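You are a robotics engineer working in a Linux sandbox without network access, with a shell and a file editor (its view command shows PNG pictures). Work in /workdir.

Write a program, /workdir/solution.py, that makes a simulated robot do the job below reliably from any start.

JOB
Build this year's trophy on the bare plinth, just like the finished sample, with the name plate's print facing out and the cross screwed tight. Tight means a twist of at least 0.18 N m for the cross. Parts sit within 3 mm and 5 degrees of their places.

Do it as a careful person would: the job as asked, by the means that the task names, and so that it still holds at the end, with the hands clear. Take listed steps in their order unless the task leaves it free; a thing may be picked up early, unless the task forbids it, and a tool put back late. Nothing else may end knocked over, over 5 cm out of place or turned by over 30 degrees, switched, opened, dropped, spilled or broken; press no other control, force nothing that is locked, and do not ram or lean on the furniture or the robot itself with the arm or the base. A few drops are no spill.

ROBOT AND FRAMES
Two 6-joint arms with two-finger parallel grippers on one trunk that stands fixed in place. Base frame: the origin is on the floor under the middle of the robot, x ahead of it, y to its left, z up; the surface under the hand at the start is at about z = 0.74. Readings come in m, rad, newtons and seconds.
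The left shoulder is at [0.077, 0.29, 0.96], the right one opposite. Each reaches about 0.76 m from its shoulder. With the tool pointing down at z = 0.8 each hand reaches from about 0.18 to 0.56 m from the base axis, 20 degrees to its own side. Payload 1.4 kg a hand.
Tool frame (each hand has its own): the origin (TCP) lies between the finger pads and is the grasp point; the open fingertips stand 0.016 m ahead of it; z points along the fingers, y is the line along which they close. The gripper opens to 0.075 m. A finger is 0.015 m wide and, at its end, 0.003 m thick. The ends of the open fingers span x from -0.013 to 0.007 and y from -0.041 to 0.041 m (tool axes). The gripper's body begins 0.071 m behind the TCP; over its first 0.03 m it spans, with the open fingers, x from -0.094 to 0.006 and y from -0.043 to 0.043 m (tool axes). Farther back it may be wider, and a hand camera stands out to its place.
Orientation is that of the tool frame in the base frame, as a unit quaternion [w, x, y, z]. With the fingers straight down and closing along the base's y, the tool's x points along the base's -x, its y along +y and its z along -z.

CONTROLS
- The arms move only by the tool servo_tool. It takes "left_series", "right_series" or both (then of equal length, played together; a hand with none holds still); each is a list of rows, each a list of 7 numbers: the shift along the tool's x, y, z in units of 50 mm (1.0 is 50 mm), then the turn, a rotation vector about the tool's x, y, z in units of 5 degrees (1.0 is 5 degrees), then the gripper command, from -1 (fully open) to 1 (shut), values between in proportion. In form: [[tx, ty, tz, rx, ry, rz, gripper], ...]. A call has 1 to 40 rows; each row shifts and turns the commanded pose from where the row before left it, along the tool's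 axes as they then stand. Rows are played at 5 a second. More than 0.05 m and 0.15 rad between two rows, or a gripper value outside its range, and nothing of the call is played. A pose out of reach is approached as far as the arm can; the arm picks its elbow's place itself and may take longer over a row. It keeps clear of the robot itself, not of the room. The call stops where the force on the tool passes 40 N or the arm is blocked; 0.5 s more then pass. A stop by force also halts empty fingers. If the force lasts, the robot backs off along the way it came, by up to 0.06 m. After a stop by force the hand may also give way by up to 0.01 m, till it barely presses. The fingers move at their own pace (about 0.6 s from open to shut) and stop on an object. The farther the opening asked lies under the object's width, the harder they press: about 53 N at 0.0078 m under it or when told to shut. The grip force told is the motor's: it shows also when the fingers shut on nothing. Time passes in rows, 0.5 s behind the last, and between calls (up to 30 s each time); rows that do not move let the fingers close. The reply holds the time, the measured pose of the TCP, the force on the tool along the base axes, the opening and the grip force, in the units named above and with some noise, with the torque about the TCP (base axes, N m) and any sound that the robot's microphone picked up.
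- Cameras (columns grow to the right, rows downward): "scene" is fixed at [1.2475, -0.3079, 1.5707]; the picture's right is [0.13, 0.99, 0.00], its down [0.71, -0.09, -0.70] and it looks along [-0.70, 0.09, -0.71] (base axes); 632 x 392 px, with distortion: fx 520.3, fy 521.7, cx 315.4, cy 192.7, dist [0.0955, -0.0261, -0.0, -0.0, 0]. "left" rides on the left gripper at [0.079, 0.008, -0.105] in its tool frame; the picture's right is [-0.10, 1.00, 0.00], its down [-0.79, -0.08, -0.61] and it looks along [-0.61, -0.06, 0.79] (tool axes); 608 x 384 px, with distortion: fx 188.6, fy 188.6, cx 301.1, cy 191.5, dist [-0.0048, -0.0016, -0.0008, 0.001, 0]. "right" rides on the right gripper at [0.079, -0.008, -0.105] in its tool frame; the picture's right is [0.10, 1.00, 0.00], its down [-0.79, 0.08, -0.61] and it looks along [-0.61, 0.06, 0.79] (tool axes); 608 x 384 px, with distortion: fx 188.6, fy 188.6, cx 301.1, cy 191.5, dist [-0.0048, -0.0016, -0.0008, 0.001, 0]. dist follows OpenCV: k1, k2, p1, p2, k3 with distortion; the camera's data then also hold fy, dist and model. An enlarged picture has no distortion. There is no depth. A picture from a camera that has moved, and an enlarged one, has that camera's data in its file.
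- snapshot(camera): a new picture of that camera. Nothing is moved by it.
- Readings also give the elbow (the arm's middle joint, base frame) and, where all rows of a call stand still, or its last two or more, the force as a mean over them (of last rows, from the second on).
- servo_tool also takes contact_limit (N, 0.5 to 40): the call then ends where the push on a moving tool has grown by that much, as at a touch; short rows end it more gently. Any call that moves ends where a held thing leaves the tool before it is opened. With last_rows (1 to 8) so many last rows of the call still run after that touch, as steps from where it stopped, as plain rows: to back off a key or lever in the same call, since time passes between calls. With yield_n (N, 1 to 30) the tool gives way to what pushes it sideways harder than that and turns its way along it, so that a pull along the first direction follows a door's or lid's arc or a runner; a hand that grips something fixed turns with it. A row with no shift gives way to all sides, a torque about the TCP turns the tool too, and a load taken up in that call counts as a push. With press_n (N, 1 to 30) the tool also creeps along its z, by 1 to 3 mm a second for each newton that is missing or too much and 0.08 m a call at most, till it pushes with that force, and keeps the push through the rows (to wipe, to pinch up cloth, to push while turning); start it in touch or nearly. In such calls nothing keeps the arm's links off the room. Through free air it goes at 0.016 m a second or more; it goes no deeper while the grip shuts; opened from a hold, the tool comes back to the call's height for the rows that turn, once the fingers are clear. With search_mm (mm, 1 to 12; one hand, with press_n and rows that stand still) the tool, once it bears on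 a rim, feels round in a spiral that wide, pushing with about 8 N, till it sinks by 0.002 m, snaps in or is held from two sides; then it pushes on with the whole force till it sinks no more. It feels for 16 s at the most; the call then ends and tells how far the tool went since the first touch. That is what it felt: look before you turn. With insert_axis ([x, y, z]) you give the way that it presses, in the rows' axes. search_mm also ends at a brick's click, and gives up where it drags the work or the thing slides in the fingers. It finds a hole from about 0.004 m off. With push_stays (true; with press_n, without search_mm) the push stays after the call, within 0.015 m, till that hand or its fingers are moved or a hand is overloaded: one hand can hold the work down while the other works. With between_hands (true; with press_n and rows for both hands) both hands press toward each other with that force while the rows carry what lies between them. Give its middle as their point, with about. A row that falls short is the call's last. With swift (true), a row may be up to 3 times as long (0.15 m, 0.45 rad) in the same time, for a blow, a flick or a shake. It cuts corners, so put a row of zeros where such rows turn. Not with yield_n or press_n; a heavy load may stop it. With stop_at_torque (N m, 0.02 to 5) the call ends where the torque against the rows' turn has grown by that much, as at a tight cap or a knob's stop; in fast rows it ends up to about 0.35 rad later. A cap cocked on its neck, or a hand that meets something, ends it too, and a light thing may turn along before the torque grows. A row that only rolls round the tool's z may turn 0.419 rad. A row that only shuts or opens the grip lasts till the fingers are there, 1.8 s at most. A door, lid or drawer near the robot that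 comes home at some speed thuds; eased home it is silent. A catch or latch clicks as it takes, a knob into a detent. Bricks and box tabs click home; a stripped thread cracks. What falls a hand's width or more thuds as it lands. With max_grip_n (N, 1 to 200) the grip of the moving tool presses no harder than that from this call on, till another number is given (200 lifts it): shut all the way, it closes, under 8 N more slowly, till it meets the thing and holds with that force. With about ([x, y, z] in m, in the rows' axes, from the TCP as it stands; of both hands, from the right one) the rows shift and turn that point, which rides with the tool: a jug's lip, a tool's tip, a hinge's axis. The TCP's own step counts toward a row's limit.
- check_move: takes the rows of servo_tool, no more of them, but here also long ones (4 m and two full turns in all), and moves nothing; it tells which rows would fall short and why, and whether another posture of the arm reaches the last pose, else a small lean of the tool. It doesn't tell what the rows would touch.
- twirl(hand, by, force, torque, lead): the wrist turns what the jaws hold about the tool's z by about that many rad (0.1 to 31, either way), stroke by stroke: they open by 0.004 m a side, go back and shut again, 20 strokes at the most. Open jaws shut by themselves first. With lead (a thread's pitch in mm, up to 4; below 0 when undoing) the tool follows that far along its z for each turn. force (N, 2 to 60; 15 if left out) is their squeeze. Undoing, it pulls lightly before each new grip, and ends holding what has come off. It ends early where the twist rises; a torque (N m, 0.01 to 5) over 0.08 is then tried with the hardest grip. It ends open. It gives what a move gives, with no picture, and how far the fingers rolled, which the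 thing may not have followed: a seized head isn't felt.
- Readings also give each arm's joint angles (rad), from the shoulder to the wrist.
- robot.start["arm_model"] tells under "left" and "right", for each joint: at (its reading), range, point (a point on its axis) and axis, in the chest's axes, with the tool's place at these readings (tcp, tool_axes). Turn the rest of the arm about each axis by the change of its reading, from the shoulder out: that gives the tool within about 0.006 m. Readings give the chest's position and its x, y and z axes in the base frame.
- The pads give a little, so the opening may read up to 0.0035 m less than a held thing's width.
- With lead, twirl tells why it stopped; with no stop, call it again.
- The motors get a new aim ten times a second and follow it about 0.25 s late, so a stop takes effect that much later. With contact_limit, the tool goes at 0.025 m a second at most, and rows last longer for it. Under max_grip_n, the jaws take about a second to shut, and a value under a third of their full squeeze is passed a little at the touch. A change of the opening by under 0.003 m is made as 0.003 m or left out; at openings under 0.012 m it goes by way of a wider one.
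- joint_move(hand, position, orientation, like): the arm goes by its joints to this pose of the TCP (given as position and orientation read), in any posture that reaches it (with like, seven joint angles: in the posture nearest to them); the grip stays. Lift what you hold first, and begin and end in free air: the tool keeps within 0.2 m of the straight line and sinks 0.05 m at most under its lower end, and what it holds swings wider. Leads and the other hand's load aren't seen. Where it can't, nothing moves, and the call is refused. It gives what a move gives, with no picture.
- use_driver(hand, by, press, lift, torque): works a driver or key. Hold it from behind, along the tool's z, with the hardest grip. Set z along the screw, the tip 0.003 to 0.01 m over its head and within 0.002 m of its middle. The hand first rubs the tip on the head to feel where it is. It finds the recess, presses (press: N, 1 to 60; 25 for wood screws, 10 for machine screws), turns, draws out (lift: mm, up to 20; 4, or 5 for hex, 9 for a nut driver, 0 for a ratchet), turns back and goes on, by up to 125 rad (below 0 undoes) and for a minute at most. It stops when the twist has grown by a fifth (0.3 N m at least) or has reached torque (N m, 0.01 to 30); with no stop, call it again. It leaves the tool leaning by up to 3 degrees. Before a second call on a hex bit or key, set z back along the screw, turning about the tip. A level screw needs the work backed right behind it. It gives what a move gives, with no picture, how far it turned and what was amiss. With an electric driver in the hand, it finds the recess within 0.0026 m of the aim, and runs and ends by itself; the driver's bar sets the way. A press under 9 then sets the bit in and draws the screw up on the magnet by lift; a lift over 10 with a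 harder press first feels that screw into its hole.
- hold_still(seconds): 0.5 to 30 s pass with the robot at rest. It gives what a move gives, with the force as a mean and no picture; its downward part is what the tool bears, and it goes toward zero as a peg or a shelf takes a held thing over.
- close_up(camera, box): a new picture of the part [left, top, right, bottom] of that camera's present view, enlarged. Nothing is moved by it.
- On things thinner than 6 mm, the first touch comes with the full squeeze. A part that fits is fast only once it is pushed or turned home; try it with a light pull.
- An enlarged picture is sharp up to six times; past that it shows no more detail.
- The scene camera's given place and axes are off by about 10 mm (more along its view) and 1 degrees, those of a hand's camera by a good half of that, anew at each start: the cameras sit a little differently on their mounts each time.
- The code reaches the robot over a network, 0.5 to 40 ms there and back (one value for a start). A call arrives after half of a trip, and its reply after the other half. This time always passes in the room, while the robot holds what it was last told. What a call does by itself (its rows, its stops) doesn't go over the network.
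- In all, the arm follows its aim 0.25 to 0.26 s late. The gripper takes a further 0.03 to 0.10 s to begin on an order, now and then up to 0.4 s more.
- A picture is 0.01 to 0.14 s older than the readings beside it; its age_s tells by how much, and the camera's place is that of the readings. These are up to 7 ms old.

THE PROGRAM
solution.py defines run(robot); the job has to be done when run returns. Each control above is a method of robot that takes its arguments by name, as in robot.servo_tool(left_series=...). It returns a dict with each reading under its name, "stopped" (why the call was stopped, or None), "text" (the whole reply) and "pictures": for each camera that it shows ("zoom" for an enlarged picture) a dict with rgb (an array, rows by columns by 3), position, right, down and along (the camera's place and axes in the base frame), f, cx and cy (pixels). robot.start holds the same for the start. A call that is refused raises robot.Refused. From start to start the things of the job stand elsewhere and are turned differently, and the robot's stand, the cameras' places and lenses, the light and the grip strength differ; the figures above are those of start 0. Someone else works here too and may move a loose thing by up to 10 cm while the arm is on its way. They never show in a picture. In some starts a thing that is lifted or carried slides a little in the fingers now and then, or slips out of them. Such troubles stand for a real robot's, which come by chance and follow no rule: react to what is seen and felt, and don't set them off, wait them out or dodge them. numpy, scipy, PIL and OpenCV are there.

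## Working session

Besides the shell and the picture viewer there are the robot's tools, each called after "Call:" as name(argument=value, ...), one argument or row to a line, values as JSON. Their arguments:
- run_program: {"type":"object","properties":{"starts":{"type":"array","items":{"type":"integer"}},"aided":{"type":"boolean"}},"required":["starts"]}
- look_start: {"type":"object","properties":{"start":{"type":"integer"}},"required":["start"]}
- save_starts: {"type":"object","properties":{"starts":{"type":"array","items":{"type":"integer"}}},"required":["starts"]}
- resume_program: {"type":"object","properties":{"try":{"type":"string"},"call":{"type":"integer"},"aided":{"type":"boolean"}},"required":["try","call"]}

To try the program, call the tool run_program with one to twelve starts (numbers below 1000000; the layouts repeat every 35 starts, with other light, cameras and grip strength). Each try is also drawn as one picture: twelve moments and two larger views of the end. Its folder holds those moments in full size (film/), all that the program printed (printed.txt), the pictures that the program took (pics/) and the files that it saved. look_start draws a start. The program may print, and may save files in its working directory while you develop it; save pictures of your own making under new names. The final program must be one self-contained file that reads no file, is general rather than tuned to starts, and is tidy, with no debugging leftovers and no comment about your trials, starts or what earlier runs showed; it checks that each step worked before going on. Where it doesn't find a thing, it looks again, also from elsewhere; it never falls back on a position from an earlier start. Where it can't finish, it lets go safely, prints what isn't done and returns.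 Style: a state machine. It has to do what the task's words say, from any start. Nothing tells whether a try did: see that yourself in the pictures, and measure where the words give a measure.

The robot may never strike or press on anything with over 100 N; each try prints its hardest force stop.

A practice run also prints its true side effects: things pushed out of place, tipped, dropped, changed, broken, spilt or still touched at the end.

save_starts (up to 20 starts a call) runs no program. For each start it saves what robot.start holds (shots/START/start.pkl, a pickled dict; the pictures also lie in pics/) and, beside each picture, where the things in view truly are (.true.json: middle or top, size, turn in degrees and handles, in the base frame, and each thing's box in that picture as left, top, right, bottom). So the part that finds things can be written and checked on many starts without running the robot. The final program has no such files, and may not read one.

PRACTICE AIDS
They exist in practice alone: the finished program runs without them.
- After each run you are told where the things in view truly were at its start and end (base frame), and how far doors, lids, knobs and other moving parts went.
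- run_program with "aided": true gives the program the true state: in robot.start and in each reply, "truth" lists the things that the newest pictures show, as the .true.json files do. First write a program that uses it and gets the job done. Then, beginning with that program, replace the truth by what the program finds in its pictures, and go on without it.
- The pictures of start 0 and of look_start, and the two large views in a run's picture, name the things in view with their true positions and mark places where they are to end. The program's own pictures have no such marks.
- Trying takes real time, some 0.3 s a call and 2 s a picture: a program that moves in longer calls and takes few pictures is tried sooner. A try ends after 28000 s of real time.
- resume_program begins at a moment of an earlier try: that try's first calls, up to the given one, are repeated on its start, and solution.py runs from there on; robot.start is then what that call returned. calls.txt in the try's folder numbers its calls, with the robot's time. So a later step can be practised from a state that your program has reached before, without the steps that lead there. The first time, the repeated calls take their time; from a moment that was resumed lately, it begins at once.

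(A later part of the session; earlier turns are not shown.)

```bash
cd /workdir && ls && wc -l dev/[a-i]_*.py && cat dev/i_job.py
```

```text
bak
build.py
dev
grid.py
l.sh
lay.py
mk.sh
mont.py
p.sh
pics
runs
sh.py
shots
solution.py
start0
tab.py
v
    92 dev/a_geo.py
   159 dev/b_shapes.py
   229 dev/c_view.py
   136 dev/d_body.py
   354 dev/e_arm.py
   320 dev/f_find.py
   369 dev/g_plan.py
   339 dev/h_sight.py
   590 dev/i_job.py
  2588 total

# ---------------------------------------------------------------- the job

CARRYING_GRIP, HARDEST_GRIP = 30, 200       # newtons
HOLDING_DOWN = 22                           # newtons on the plinth while the cross is turned
TIGHT = 0.3                                 # N m as read, well above what the job asks
HOVER = 6 * MM                              # things are aligned this far above their way in
PATIENCE = 14                               # troubles with one thing before the job is given up


class State(Enum):
    CALIBRATE = auto()
    SURVEY = auto()
    CHOOSE = auto()
    READ_PLATE = auto()
    PICK = auto()
    SWEEP = auto()
    ROUTE = auto()
    SET_DOWN = auto()
    INSERT_PLATE = auto()
    THREAD = auto()
    START_CROSS = auto()
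    VERIFY = auto()
    TIGHTEN = auto()
    INSPECT = auto()
    RECOVER = auto()
    FINISH = auto()
    DONE = auto()


class Job:
    """The state machine. Each state is a method that returns the next state or raises Trouble."""

    def __init__(self, robot):
        self.robot = robot
        self.arms = [Arm(robot, side) for side in ("left", "right")]
        self.arms[0].other, self.arms[1].other = self.arms[::-1]
        self.bench = Bench()
        self.lookout = Lookout(self.arms, self.bench)
        self.state = State.CALIBRATE
        self.name = None            # the thing that is being worked on
        self.arm = self.arms[0]     # the arm that works on it
        self.hold = None            # its pose in that hand, while it is held
        self.width = 0.0            # the opening with which it was taken
        self.engaged = False        # it is on the rod or in the slot, though still held
        self.unsure = False         # it has left the hand and has not been seen since
        self.seen_plinth = None     # the plinth's pose as that arm reckons places
        self.fumbles = 0            # picks since the fingers last closed on something
        self.tight = False
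        self.faults = []            # the things that the last inspection did not find in place
        self.picks, self.misses, self.troubles = Counter(), Counter(), Counter()

    def run(self):
        while self.state is not State.DONE:
            checkpoint(self, self.state.name + '_' + str(self.name))
            note('==', self.state.name, self.name)
            try:
                self.state = getattr(self, self.state.name.lower())()
            except (Trouble, self.robot.Refused) as trouble:
                print("Trouble in %s: %s" % (self.state.name, trouble))
                note('TROUBLE',trouble)
                self.troubles[self.name] += 1
                self.state = State.RECOVER if self.troubles[self.name] < PATIENCE + 3 else State.FINISH

    @property
    def held(self):
        """The pose of the thing in the hand."""
        return self.arm.tool @ self.hold

    @property
    def by_faces(self):
        """Is the name plate pinched by its faces? The pads then keep it square, and their camera sees it edge-on."""
        return self.name == "name plate" and self.width < 0.006

    @property
    def hopeless(self):
        return max(self.troubles[self.name], self.picks[self.name]) >= PATIENCE

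    # -------- finding

    def calibrate(self):
        self.lookout.calibrate()
        return State.SURVEY

    def survey(self):
        self.lookout.survey(list(SHAPES))
        return State.CHOOSE

    def choose(self):
        bench = self.bench
        name = next((name for name in SHAPES if name not in bench.built), None)
        if self.hopeless and (name is None or name == self.name):
            return State.FINISH
        if name is None:
            return State.INSPECT if self.tight else State.TIGHTEN
        self.name = name
        if name not in bench.loose:
            self.lookout.survey([name], bench.last_seen.get(name, bench.plinth)[:3, 3])
        if name not in bench.loose:
            self.unsure = name in bench.fallen
            raise Trouble("the %s was not found" % name)
        return State.READ_PLATE if name == "name plate" and name in bench.fallen else State.PICK

    def read_plate(self):
        self.lookout.read_print(self.name)
        return State.PICK

    # -------- taking and leaving

    def pick(self):
        """Comes down on the thing, measures it twice on the way, closes the fingers and lifts it."""
        bench, name = self.bench, self.name
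        self.picks[name] += 1
        self.fumbles += 1
        grasps = [grasp for frame in lookalikes(name, bench.loose[name]) for grasp in plan_grasps(self.arms, bench, name, frame)]
        on_its_head = name == "name plate" and bench.loose[name][2, 2] < -0.9
        stuck = self.fumbles in (5, 8) if grasps else self.fumbles > 1
        if on_its_head and self.fumbles % 2 or stuck and bench.shapes[name] is SHAPES[name]:
            return State.SWEEP
        if not grasps:
            del bench.loose[name]
            raise Trouble("no hand can get at the %s" % name)
        whim = max(self.troubles[name], self.picks[name] - 3)       # what has failed is tried in other ways
        _, arm, frame, hold, opening = min(grasps, key=lambda grasp: grasp.cost + whim * self.lookout.random.random())
        self.arm, tool = arm, frame @ inverse(hold)
        bench.enter(name, frame)
        note('pick',name,arm.side,lean_of(tool)/DEG,heading_of(tool)/DEG,_,opening,'up',frame[2,:3],'at',frame[:3,3],'pad',apply(inverse(hold),PAD_POINT)/MM)
        self.lookout.rest(arm.other, bench.obstacles())
        arm.set_opening(opening)
        arm.go(arm.posture(shifted(tool, APPROACH * UP)), bench.obstacles())
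        self.lookout.scan(arm)
        if bench.loose.get(name) is not frame or arm.clearance(arm.posture(tool), bench.beside(name, frame)[0], alone=True)[0] < 0.002:
            return State.CHOOSE
        if not self.sight_loose(0.012, 0.06) and arm.sees(arm.joints, apply(frame, SHAPES[name].corners), bench.things([name])).all():
            del bench.loose[name]
            self.lookout.scan(arm)
            raise Trouble("the %s is not where it was" % name)
        tool = bench.loose[name] @ inverse(hold)
        if not workable(arm, [tool], (0, APPROACH), 0.0)[0]:
            return State.CHOOSE
        points = apply(bench.loose[name], SHAPES[name].points)
        snug = name in bench.fallen and opening - np.ptp(points @ tool[:3, 1]) < 0.012
        hover = max(0.004, snug * (points[:, 2].max() + 0.003 - apply(tool, FINGER_CORNERS)[:, 2].min()))
        arm.glide([shifted(tool, lift * UP) for lift in (max(0.034, hover), hover)])
        self.sight_loose(0.003, 0.03)
        if hover > 0.004:
            tool = bench.loose[name] @ inverse(hold)
            arm.settle(shifted(tool, hover * UP), gauge_of((0.0008, 0.0008, 0.002)), PAD_POINT)
            arm.glide([tool], 0.004)
        arm.settle(bench.loose[name] @ inverse(hold), gauge_of((0.0012, 0.0012, 0.0008)), PAD_POINT)
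        if np.ptp(SHAPES[name].points @ frame[2, :3]) < 0.006:
            arm.sink(arm.tool[:3, 3], 2 * SKIM)
        self.take()
        return State.ROUTE

    def sweep(self):
        """Pushes a thing with the tips of the shut fingers: out of a corner, or over if it is the plate on its head."""
        bench, name = self.bench, self.name
        frame = bench.loose.pop(name)
        arm, tool, shift = plan_sweep(self.arms, bench, name, frame)
        bench.enter(name, frame)
        note('sweep',arm.side,lean_of(tool)/DEG,heading_of(tool)/DEG,shift/MM,(apply(tool,PAD_POINT)-apply(frame,SHAPES[name].middle))/MM)
        self.arm = arm
        self.lookout.rest(arm.other, bench.obstacles())
        arm.set_opening(0, max_grip_n=CARRYING_GRIP)
        arm.go(arm.posture(shifted(tool, APPROACH * UP)), bench.obstacles())
        self.sight_loose(0.012, 0.06)
        tool = shifted(tool, (bench.loose.pop(name) - frame)[:3, 3])
        bench.fallen.add(name)
        bench.last_seen[name] = shifted(frame, shift)
        arm.glide([shifted(tool, 0.02 * UP)])
        arm.settle(shifted(tool, 0.02 * UP), gauge_of((0.002, 0.002, 0.002), 0.05), PAD_POINT)
        peek(self,name)
        arm.glide([shifted(tool, each) for each in (-SKIM * UP, shift - SKIM * UP, shift + APPROACH * UP)], 0.006)
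        peek(self,name)
        arm.set_opening(WIDEST)
        self.lookout.scan(arm)
        return State.CHOOSE

    def sight_loose(self, shift, swing):
        """Measures anew where the thing lies, before the hand takes it. False if it is not seen."""
        bench, name = self.bench, self.name
        frame = bench.loose[name]
        seen = self.lookout.measure(self.arm, name, frame, shift, looseness(name, frame, swing))
        if seen is not None:
            bench.enter(name, levelled(name, seen))
            if np.linalg.norm(turn_vector(seen[:3, :3].T @ frame[:3, :3])) > 0.2:
                raise Trouble("the %s lies otherwise than it seemed" % name)
        return seen is not None

    def take(self):
        """Closes the fingers on the thing and lifts it until its camera sees all of it."""
        arm, bench, name = self.arm, self.bench, self.name
        arm.set_opening(0, max_grip_n=CARRYING_GRIP)
        frame = bench.loose.pop(name)
        hold, self.width = inverse(arm.tool) @ frame, arm.opening
        across = apply(hold, SHAPES[name].points)[:, 1]
        note('closed',arm.opening/MM,np.ptp(across)/MM)
        if not 0.001 < arm.opening < np.ptp(across) + 0.003:
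            raise Trouble("the fingers did not close on the %s" % name)
        self.fumbles = 0
        self.hold, arm.weight = shifted(hold, (0, -(across.min() + across.max()) / 2, 0)), SHAPES[name].weight
        if name == "name plate" and name not in bench.fallen:
            bench.fallen.add(name)
            bench.enter("holder", frame)
        for lift in (APPROACH, 0.03, 0.03):
            arm.glide([shifted(arm.tool, lift * UP)])
            if arm.sees(arm.joints, apply(self.held, SHAPES[name].corners), opening=0.2, alone=True).all():
                break

    def check_hold(self):
        """Measures how the thing sits in the fingers."""
        arm, shape, hold, tilts = self.arm, SHAPES[self.name], self.hold, np.full(3, 13.0)
        if arm.opening < 0.5 * self.width:
            raise Trouble("the %s has left the hand" % self.name)
        if self.by_faces:
            hold, tilts = pivoted(hold, np.cross(hold[:3, 0], [0, np.sign(hold[1, 0]), 0])), tilts * (1, 0.08, 0.3)
        for shift, swing in ((0.003, 0), (0.008, 0), (0.008, 0.2), (0.008, -0.2), (0.008, 0.45), (0.008, -0.45)):
            seen = self.lookout.measure(arm, self.name, arm.tool @ pivoted(hold, (0, swing, 0)), shift, tilts * shift, 1.1)
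            if seen is not None:
                self.hold = inverse(arm.tool) @ seen
                arm.load = np.c_[apply(self.hold, shape.middle)[None], np.linalg.norm(shape.points - shape.middle, axis=1).max()]
                return
        raise Trouble("the %s is not seen in the hand" % self.name)

    def route(self):
        """Decides what is to be done with the thing in the hand."""
        self.check_hold()
        if not deliverable(self.arm, self.bench, self.name, self.hold[None], self.width, 0.4)[0]:
            return State.SET_DOWN
        return {"name plate": State.INSERT_PLATE, "cross": State.START_CROSS}.get(self.name, State.THREAD)

    def release(self):
        self.bench.last_seen[self.name] = self.held
        self.unsure = np.linalg.norm((self.held - self.bench.plinth @ goal_on_plinth(self.name))[:2, 3]) < 0.02
        self.hold, self.engaged = None, False
        self.arm.load, self.arm.weight = None, 0.0
        self.arm.set_opening(self.width + 0.016)

    def set_down(self):
        """Leaves the thing on free table, where it can be taken better."""
        arm, bench, name = self.arm, self.bench, self.name
        frame = plan_relay(arm, bench, name, self.hold)
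        tool = frame @ inverse(self.hold)
        note('relay',frame[:3,3],lean_of(tool)/DEG,heading_of(tool)/DEG)
        self.lookout.rest(arm.other, bench.obstacles())
        arm.go(arm.posture(shifted(tool, APPROACH * UP)), bench.obstacles())
        with suppress(Trouble):
            self.check_hold()
        if np.trace(self.held[:3, :3].T @ frame[:3, :3]) < 2.5:
            raise Trouble("the %s sits otherwise in the hand than it seemed" % name)
        tool = frame @ inverse(self.hold)
        arm.glide([shifted(tool, 0.008 * UP)], free=True)
        arm.settle(shifted(tool, 0.006 * UP), gauge_of((0.005, 0.005, 0.003), 0.1), PAD_POINT)
        arm.sink(frame[:3, 3], 0.01)
        self.release()
        if not usual(name, frame):
            bench.fallen.add(name)
        peek(self,name)
        arm.glide([shifted(arm.tool, APPROACH * UP)])
        self.lookout.scan(arm)
        return State.CHOOSE

    def enter(self, sight, tolerances, yaw, depth):
        """Aligns the held thing over its way in and lowers it by the shoulder alone.

        sight tells the thing's pose at the way in and its height above that. Returns what it tells afterwards.
        After repeated misses the aim goes round the measured place, which may be a little off.
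        """
        arm, misses = self.arm, self.misses[self.name]
        aside = np.interp(misses, (1, 2, 10), (0, 0.0005, 0.0008)) * level(2.4 * (misses - 2))
        for allowance in np.linspace(1.4, 2.6, 9):
            goal, height = sight()
            entry = arm.posture(shifted(goal, aside) @ inverse(self.hold))
            gauge = gauge_of((*tolerances, 0.002), yaw, arm.linkage.jacobian(entry, goal[:3, 3])[:3, 1])
            hover = arm.linkage.forward(entry + HOVER * arm.shoulder_lift(entry, goal[:3, 3]))
            miss = gauge @ np.r_[(hover @ self.hold - self.held)[:3, 3], turn_vector(hover[:3, :3] @ arm.tool[:3, :3].T)]
            if np.linalg.norm(miss[:2]) < allowance and np.abs(miss[2:]).max() < allowance + 0.4:
                arm.sink(goal[:3, 3], height + depth)
                return sight()
            arm.settle(hover, gauge, self.hold[:3, 3])
        raise Trouble("the %s did not come to rest over its place" % self.name)

    # -------- the name plate

    def sight_slot(self, shift=0.003):
        """The plate's pose at the slot's mouth, as the carrying arm reckons places, and how far it is above that.

        Close to the brass rim the plate's edges are unclear, so its hold is renewed only higher up, and never edge-on.
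        """
        arm, into, plinth = self.arm, inverse(self.arm.camera), self.seen_plinth
        view = arm.look(np.vstack([apply(plinth, PLINTH_POINTS), apply(self.held, PLATE.corners)]), 1.1)
        plate, height = into @ self.held, apply(inverse(plinth), self.held[:3, 3])[2]
< truncated lines 323-360 >
        arm.glide([shifted(arm.tool, APPROACH * UP)])
        peek(self,'name plate')
        return State.VERIFY

    # -------- the rod

    def sight_rod(self, seen_plinth):
        """Where the rod's tip is, as the carrying arm reckons places, and how far the held part's foot is above it.

        Each camera tells how far the part is from the rod across its line of sight; the two look from different sides.
        """
        arm, watcher, shape, bench = self.arm, self.arm.other, SHAPES[self.name], self.bench
        lowest = STACK_HEIGHTS.get(self.name, STACK_HEIGHTS["neck"])
        region = np.vstack([apply(self.held, shape.corners), apply(bench.plinth, max(lowest, 0.12) * UP)])
        planes = []
        text=''#dev
        for looker in (arm, watcher):
            view, into = looker.look(region, 1.3), inverse(looker.camera)
            hand, covers = into @ arm.tool, looker.finger_covers()
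            if looker is watcher:
                hand = fit_hand(view, hand, arm.opening, shape, self.hold, covers).frame
                covers += [apply(hand, piece) for piece in fingers(arm.opening)]
            fit = max((fit_thing(view, shape, hand @ self.hold, shift, 0.03, covers) for shift in (0.002, 0.005)),
                      key=lambda fit: fit.support)
            covers += [apply(fit.frame, shape.points)]
            plinth, doubt = (seen_plinth, 0.003) if looker is watcher else (into @ bench.plinth, 0.008)
            rod = fit_rod(view, plinth, lowest, doubt, covers) if self.name in STACK else fit_tip(view, plinth, doubt, covers)
            normal = unit(np.cross(rod.frame[:3, 2], rod.frame[:3, 3]))
            note(fit=(shape.pieces,fit.frame),fit2=(ROD if self.name in STACK else ROD_TIP,rod.frame));text+='%.2f %.2f %s '%(fit.support,rod.support,(twist(inverse(into@self.held)@fit.frame)/MM).round(0))#dev
            if fit.support < 0.5 or rod.support < 0.35:
                note(text)
                raise Trouble("the %s or the rod was not found in the %s picture" % (self.name, looker.side))
            planes.append(np.r_[looker.camera[:3, :3] @ normal, normal @ fit.frame[:3, 3], normal @ fit.frame[:3, 2]])
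            if looker is arm:
                self.hold = arm.mount @ fit.frame
        planes = np.array(planes)
        offset, tilt = np.linalg.solve(planes[:, :2], planes[:, 3:]).T
        onto = inverse(seen_plinth if self.name in STACK else rod.frame)
        ray, eye = onto[:3, :3] @ fit.frame[:3, 3], onto[:3, 3]
        height = eye[2] + ray[2] * ((offset - eye[:2]) @ ray[:2]) / (ray[:2] @ ray[:2]) - ROD_LENGTH
        note('sight',(offset/MM).round(1),height/MM,'tilt',(tilt/DEG).round(1),text)
        return pose(turn([tilt[1], -tilt[0], 0]) @ self.held[:3, :3], self.held[:3, 3] - np.r_[offset, height]), height

    def headings_at_tip(self, asides):
        """Those of the headings, counted from straight out, with which the arm can hold its part over the rod's tip."""
        tip = self.bench.plinth @ pose(None, ROD_LENGTH * UP)
        headings = outward_of(self.arm, tip) + np.asarray(asides)
        fine = workable(self.arm, [carrying(tip, self.hold, heading) for heading in headings], (0.04, 0, -0.01))
        return headings[fine] if fine.any() else np.array([outward_of(self.arm, tip)])

    def put_on_tip(self, headings, depth, least):
        """Brings the held part over the rod and, watched by the other arm, down on it by at least so much."""
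        arm, bench = self.arm, self.bench
        tip, heading = bench.plinth @ pose(None, ROD_LENGTH * UP), headings[self.troubles[self.name] % min(3, len(headings))]
        self.lookout.rest(arm.other, bench.obstacles())
        arm.go(arm.posture(shifted(carrying(tip, self.hold, heading), 0.04 * UP)), bench.obstacles())
        self.check_hold()
        tool = carrying(tip, self.hold, heading)
        postures = arm.posture(np.array([shifted(tool, lift * UP) for lift in (0.02, 0.06, -0.04, -0.1)]))
        seen_plinth = self.lookout.watch(arm.other, heading, postures[arm.linkage.slack(postures) > 0])
        arm.glide([shifted(tool, 0.016 * UP)], free=True)
        for _ in range(4):
            tip, height = self.enter(lambda: self.sight_rod(seen_plinth), (0.0005, 0.0005), 0.02, depth)
            if -least <= height < 0.0005 - least / 2:       # it rests on the tip's chamfer
                arm.sink(tip[:3, 3], depth)
                tip, height = self.sight_rod(seen_plinth)
            if height < -least:
                self.engaged = True
                return tip, height
            self.misses[self.name] += 1
            arm.glide([shifted(tip @ inverse(self.hold), HOVER * UP)], 0.004)
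        raise Trouble("the %s did not go on the rod" % self.name)

    def back_off(self):
        """Takes the open hand off the trophy: backwards, or upwards where the arm has no room for that."""
        tool = self.arm.tool
        ends = [shifted(tool, lift * UP - back * level(heading_of(tool))) for lift, back in ((0.015, 0.04), (0.03, 0.015))]
        self.arm.glide([ends[np.argmax(workable(self.arm, ends, (0,), 0.0))]])

    def thread(self):
        arm, bench, name = self.arm, self.bench, self.name
        tip, height = self.put_on_tip(self.headings_at_tip((0, 0.2, -0.2)), 0.008, 0.003)
        arm.load = None
        arm.lower(shifted(tip, height * UP) @ inverse(self.hold), ROD_LENGTH + height - STACK_HEIGHTS[name], bench.obstacles(STACK))
        self.release()
        self.back_off()
        return State.VERIFY

    def in_place(self, arm, plinth, name):
        """Does this arm see the thing in its place? The plate counts only from the front; the cross may stand high until tight."""
        if name == "name plate" and unit(inverse(plinth @ goal_on_plinth(name))[:3, 3])[0] > -0.2:
            return False
        yaw = bearing(self.bench.last_seen[name][:3, 0]) - bearing(self.bench.plinth[:3, 0]) if name == "cross" else 0.0
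        miss = self.lookout.misplacement(arm, plinth, name, yaw)
        if miss is None:
            return False
        rise = 0.009 if name == "cross" and not self.tight else 0.0025
        turned = np.linalg.norm(miss[3:] if name == "name plate" else miss[3:5])
        return np.linalg.norm(miss[:2]) < 0.005 and -0.003 < miss[2] < rise and turned < 0.12

    def verify(self):
        """Looks whether the thing that has left the hand is in its place; if not, looks again from the front."""
        bench, name, lookout = self.bench, self.name, self.lookout
        arm = self.arm if name == "name plate" else self.arm.other
        bench.built = [other for other in bench.built if other != name] + [name]
        fine = False
        if arm.sees(arm.joints, apply(bench.plinth, PLINTH_POINTS)).mean() > 0.6:
            with suppress(Trouble):
                fine = self.in_place(arm, lookout.measure_plinth(arm), name)
        if not (fine or any(self.in_place(each, lookout.face_trophy(each), name) for each in (arm, arm.other))):
            bench.built.remove(name)
            self.unsure = False
            raise Trouble("the %s is not in its place" % name)
        self.unsure = False
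        return State.CHOOSE

    # -------- the cross

    def screwing(self, cross, hold, start, end):
        """The postures that turn the held cross between two headings and follow its thread."""
        return self.arm.posture(np.array([carrying(shifted(cross, THREAD_PITCH * (heading - start) / (2 * np.pi) * UP), hold, heading)
                                          for heading in np.linspace(start, end, 2 + int(abs(end - start) / (4 * DEG)))[1:]]))

    def start_cross(self):
        """Sets the cross on the rod's thread and gives it a first turn."""
        arm, bench = self.arm, self.bench
        headings = self.headings_at_tip(np.arange(30, -41, -10) * DEG)
        tip, height = self.put_on_tip(headings, 0.006, 0.0003)
        self.lookout.rest(arm.other, bench.obstacles())
        note('first yaw',bearing(self.held[:3,0])/DEG,bearing(bench.plinth[:3,0])/DEG);peek(self,'cross')
        arm.move(self.screwing(shifted(tip, (height - 0.0015) * UP), self.hold, heading_of(arm.tool), headings[-1]), 0.006)
        self.release()
        self.back_off()
        peek(self,'cross')
        return State.VERIFY

    def hold_down(self, arm, sweep):
        bench = self.bench
        tool = plan_hold_down(arm, bench, sweep)
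        arm.set_opening(0.0, max_grip_n=CARRYING_GRIP)
        arm.go(arm.posture(shifted(tool, APPROACH * UP)), bench.obstacles())
        tool = shifted(tool, (arm.camera @ self.lookout.measure_plinth(arm) - bench.plinth)[:3, 3])
        arm.glide([shifted(tool, 0.003 * UP)])
        arm.glide([shifted(tool, -0.002 * UP)], 0.004)
        arm.press(FINGER_CORNERS[0], -HOLDING_DOWN * UP)
        note('pressed',(arm.tool-tool)[:3,3]/MM,arm.force)

    def find_cross(self, cross, shift):
        seen = self.lookout.measure(self.arm, "cross", cross, shift, (0.01, 0.01, 0.1))
        if seen is None:
            self.unsure = True
            raise Trouble("the cross is not seen on the rod")
        return followed(cross, seen, CROSS.middle)

    def stroke(self, cross, first, last, lean):
        """Grips the cross by its square top and turns it until the hand has the last heading or the cross is tight."""
        arm = self.arm
        arm.settle(turning_grip(cross, first, lean), gauge_of((0.001, 0.001, 0.0009)), PAD_POINT)
        arm.set_opening(0, max_grip_n=HARDEST_GRIP)
        width, hold, first = arm.opening, inverse(arm.tool) @ cross, heading_of(arm.tool)
        if not 0.007 < width < 0.012:
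            raise Trouble("the fingers did not close on the top of the cross")
        marks = np.linspace(first, last, 2 + int(abs(first - last) / (20 * DEG)))
        log=[]#dev
        for start, end in zip(marks, marks[1:]):
            arm.follow(self.screwing(shifted(cross, THREAD_PITCH * (start - first) / (2 * np.pi) * UP), hold, start, end), 0.006)
            self.bench.last_seen["cross"] = followed(cross, arm.tool @ hold, CROSS.middle)
            log.append((arm.twist, (arm.opening - width) / MM))#dev
            self.tight = arm.twist > 1.5 * TIGHT or arm.twist > TIGHT and arm.opening > width + 0.0005
            if self.tight:
                break
        note('stroke',first/DEG,heading_of(arm.tool)/DEG,width/MM,np.array(log).T.ravel(),(cross[2,3]-self.bench.plinth[2,3])/MM)
        arm.play([arm.easy_aim])
        arm.set_opening(POST_OPENING)

    def tighten(self):
        """Turns the cross a quarter turn at a time, while the other hand holds the plinth down."""
        bench = self.bench
        cross = standing(*apply(bench.plinth, (ROD_LENGTH - 0.004) * UP), bearing(bench.last_seen["cross"][:3, 0]))
        arm, lean, headings = plan_strokes(self.arms, bench, cross)
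        self.arm = arm
        self.lookout.rest(arm.other, bench.obstacles())
        arm.set_opening(POST_OPENING)
        arm.go(arm.posture(turning_grip(cross, headings.mean(), lean, 0.03)), bench.obstacles())
        cross = self.find_cross(cross, 0.008)
        self.hold_down(arm.other, arm.posture(np.array([turning_grip(cross, heading, lean) for heading in headings[::5]])))
        arm.glide([turning_grip(cross, headings.mean(), lean, 0.004)])
        for _ in range(34):
            first = headings[-1] - (headings[-1] - bearing(cross[:3, 0])) % (90 * DEG)
            arm.move(arm.posture(np.array([turning_grip(cross, heading, lean, 0.004)
                                           for heading in np.linspace(heading_of(arm.tool), first, 20)])), 0.02, free=True)
            cross = self.find_cross(cross, 0.003)
            self.stroke(cross, first + wrap(4 * (bearing(cross[:3, 0]) - first)) / 4, headings[0], lean)
            cross = bench.last_seen["cross"]
            if self.tight: peek(self,'cross')#dev
            if self.tight:
                break
        else:
            raise Trouble("the cross turns without getting tight")
        for each in (arm, arm.other):
            each.glide([shifted(each.tool, APPROACH * UP)])
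        return State.INSPECT

    # -------- ending

    def inspect(self):
        """Looks at the plate, the top of the stack and the cross, and from a second side at whatever seems amiss."""
        self.faults = ["name plate", "crown", "cross"]
        for arm in self.arms:
            if self.faults:
                plinth = self.lookout.face_trophy(arm)
                self.faults = [name for name in self.faults if not self.in_place(arm, plinth, name)]
        if "name plate" in self.faults:
            self.name = "name plate"
            self.bench.built.remove(self.name)
            raise Trouble("the name plate is not in its slot")
        if "cross" in self.faults:
            self.tight = False
            raise Trouble("the cross is not down on the crown")
        return State.FINISH

    def recover(self):
        """Frees both hands and decides where to take the work up again."""
        if self.troubles[self.name] > STOP_AFTER: return State.DONE#dev
        peek(self,self.name)
        arm, bench = self.arm, self.bench
        arm.play([arm.easy_aim] * 3)
        if self.hold is not None and (self.engaged or arm.opening < 0.5 * self.width):
            self.release()
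        if self.hold is None:
            arm.set_opening(max(arm.opening + 0.01, 0.04))
        for each in (arm, arm.other):
            if workable(each, [each.tool], (0.03,), 0.0)[0]:
                each.glide([shifted(each.tool, 0.03 * UP)], free=True)
        if bench.plinth is None:
            return State.CALIBRATE
        if bench.plinth_lost:
            self.lookout.find_plinth_again()
        if self.hold is None:
            if self.name in STACK or self.name == "cross":
                bench.fallen.add(self.name)
            return State.VERIFY if self.unsure and not self.hopeless else State.CHOOSE
        return State.SET_DOWN if self.hopeless or self.troubles[self.name] % 4 == 3 else State.ROUTE

    def finish(self):
        """Lets go of anything that is still held, as low as it can, takes the hands away and tells what is not done."""
        if self.hold is not None:
            with suppress(Trouble, self.robot.Refused):
                height = apply(self.held, SHAPES[self.name].points)[:, 2].min() - self.bench.table
                self.arm.lower(self.arm.tool, height, self.bench.things())
            with suppress(self.robot.Refused):
                self.release()
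        for arm in self.arms:
            with suppress(Trouble, self.robot.Refused):
                self.lookout.rest(arm, self.bench.obstacles())
        undone = ["the %s is not in its place" % name for name in SHAPES if name not in self.bench.built or name in self.faults]
        undone += [] if self.tight else ["the cross is not screwed tight"]
        print("Not done: " + "; ".join(undone) if undone else "The trophy is built and its cross is tight.")
        return State.DONE
```

```bash
cd /workdir && sed -n 314,366p dev/i_job.py
```

```text
        arm.go(arm.posture(bench.plinth @ pose(None, (SLOT_X, 0, 0.04)) @ inverse(self.hold)), bench.obstacles())
        for _ in range(4):
            self.check_hold()
            mouth, height = self.sight_slot(0.008)
            arm.glide([shifted(mouth @ inverse(self.hold), 0.012 * UP)], free=True)
            mouth, height = self.enter(self.sight_slot, (0.0005, 0.0006), 0.007, 0.003)
            for beyond in (0.003, 0.006, 0.009):
                arm.glide([shifted(mouth @ inverse(self.hold), -(SLOT_DEPTH + beyond) * UP)], 0.002)
                mouth, height = self.sight_slot()
                if not -SLOT_DEPTH / 2 <= height < -0.002:
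                    break
            if height < -SLOT_DEPTH / 2:
                break
            self.misses[self.name] += 1
            arm.glide([shifted(arm.tool, 0.04 * UP)], free=True)
        else:
            raise Trouble("the name plate did not go into its slot")
        self.release()
        arm.glide([shifted(arm.tool, APPROACH * UP)])
        peek(self,'name plate')
        return State.VERIFY

    # -------- the rod

    def sight_rod(self, seen_plinth):
        """Where the rod's tip is, as the carrying arm reckons places, and how far the held part's foot is above it.

        Each camera tells how far the part is from the rod across its line of sight; the two look from different sides.
        """
        arm, watcher, shape, bench = self.arm, self.arm.other, SHAPES[self.name], self.bench
        lowest = STACK_HEIGHTS.get(self.name, STACK_HEIGHTS["neck"])
        region = np.vstack([apply(self.held, shape.corners), apply(bench.plinth, max(lowest, 0.12) * UP)])
        planes = []
        text=''#dev
        for looker in (arm, watcher):
            view, into = looker.look(region, 1.3), inverse(looker.camera)
            hand, covers = into @ arm.tool, looker.finger_covers()
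            if looker is watcher:
                hand = fit_hand(view, hand, arm.opening, shape, self.hold, covers).frame
                covers += [apply(hand, piece) for piece in fingers(arm.opening)]
            fit = max((fit_thing(view, shape, hand @ self.hold, shift, 0.03, covers) for shift in (0.002, 0.005)),
                      key=lambda fit: fit.support)
            covers += [apply(fit.frame, shape.points)]
            plinth, doubt = (seen_plinth, 0.003) if looker is watcher else (into @ bench.plinth, 0.008)
            rod = fit_rod(view, plinth, lowest, doubt, covers) if self.name in STACK else fit_tip(view, plinth, doubt, covers)
            normal = unit(np.cross(rod.frame[:3, 2], rod.frame[:3, 3]))
            note(fit=(shape.pieces,fit.frame),fit2=(ROD if self.name in STACK else ROD_TIP,rod.frame));text+='%.2f %.2f %s '%(fit.support,rod.support,(twist(inverse(into@self.held)@fit.frame)/MM).round(0))#dev
            if fit.support < 0.5 or rod.support < 0.35:
                note(text)
                raise Trouble("the %s or the rod was not found in the %s picture" % (self.name, looker.side))
            planes.append(np.r_[looker.camera[:3, :3] @ normal, normal @ fit.frame[:3, 3], normal @ fit.frame[:3, 2]])
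            if looker is arm:
                self.hold = arm.mount @ fit.frame
```

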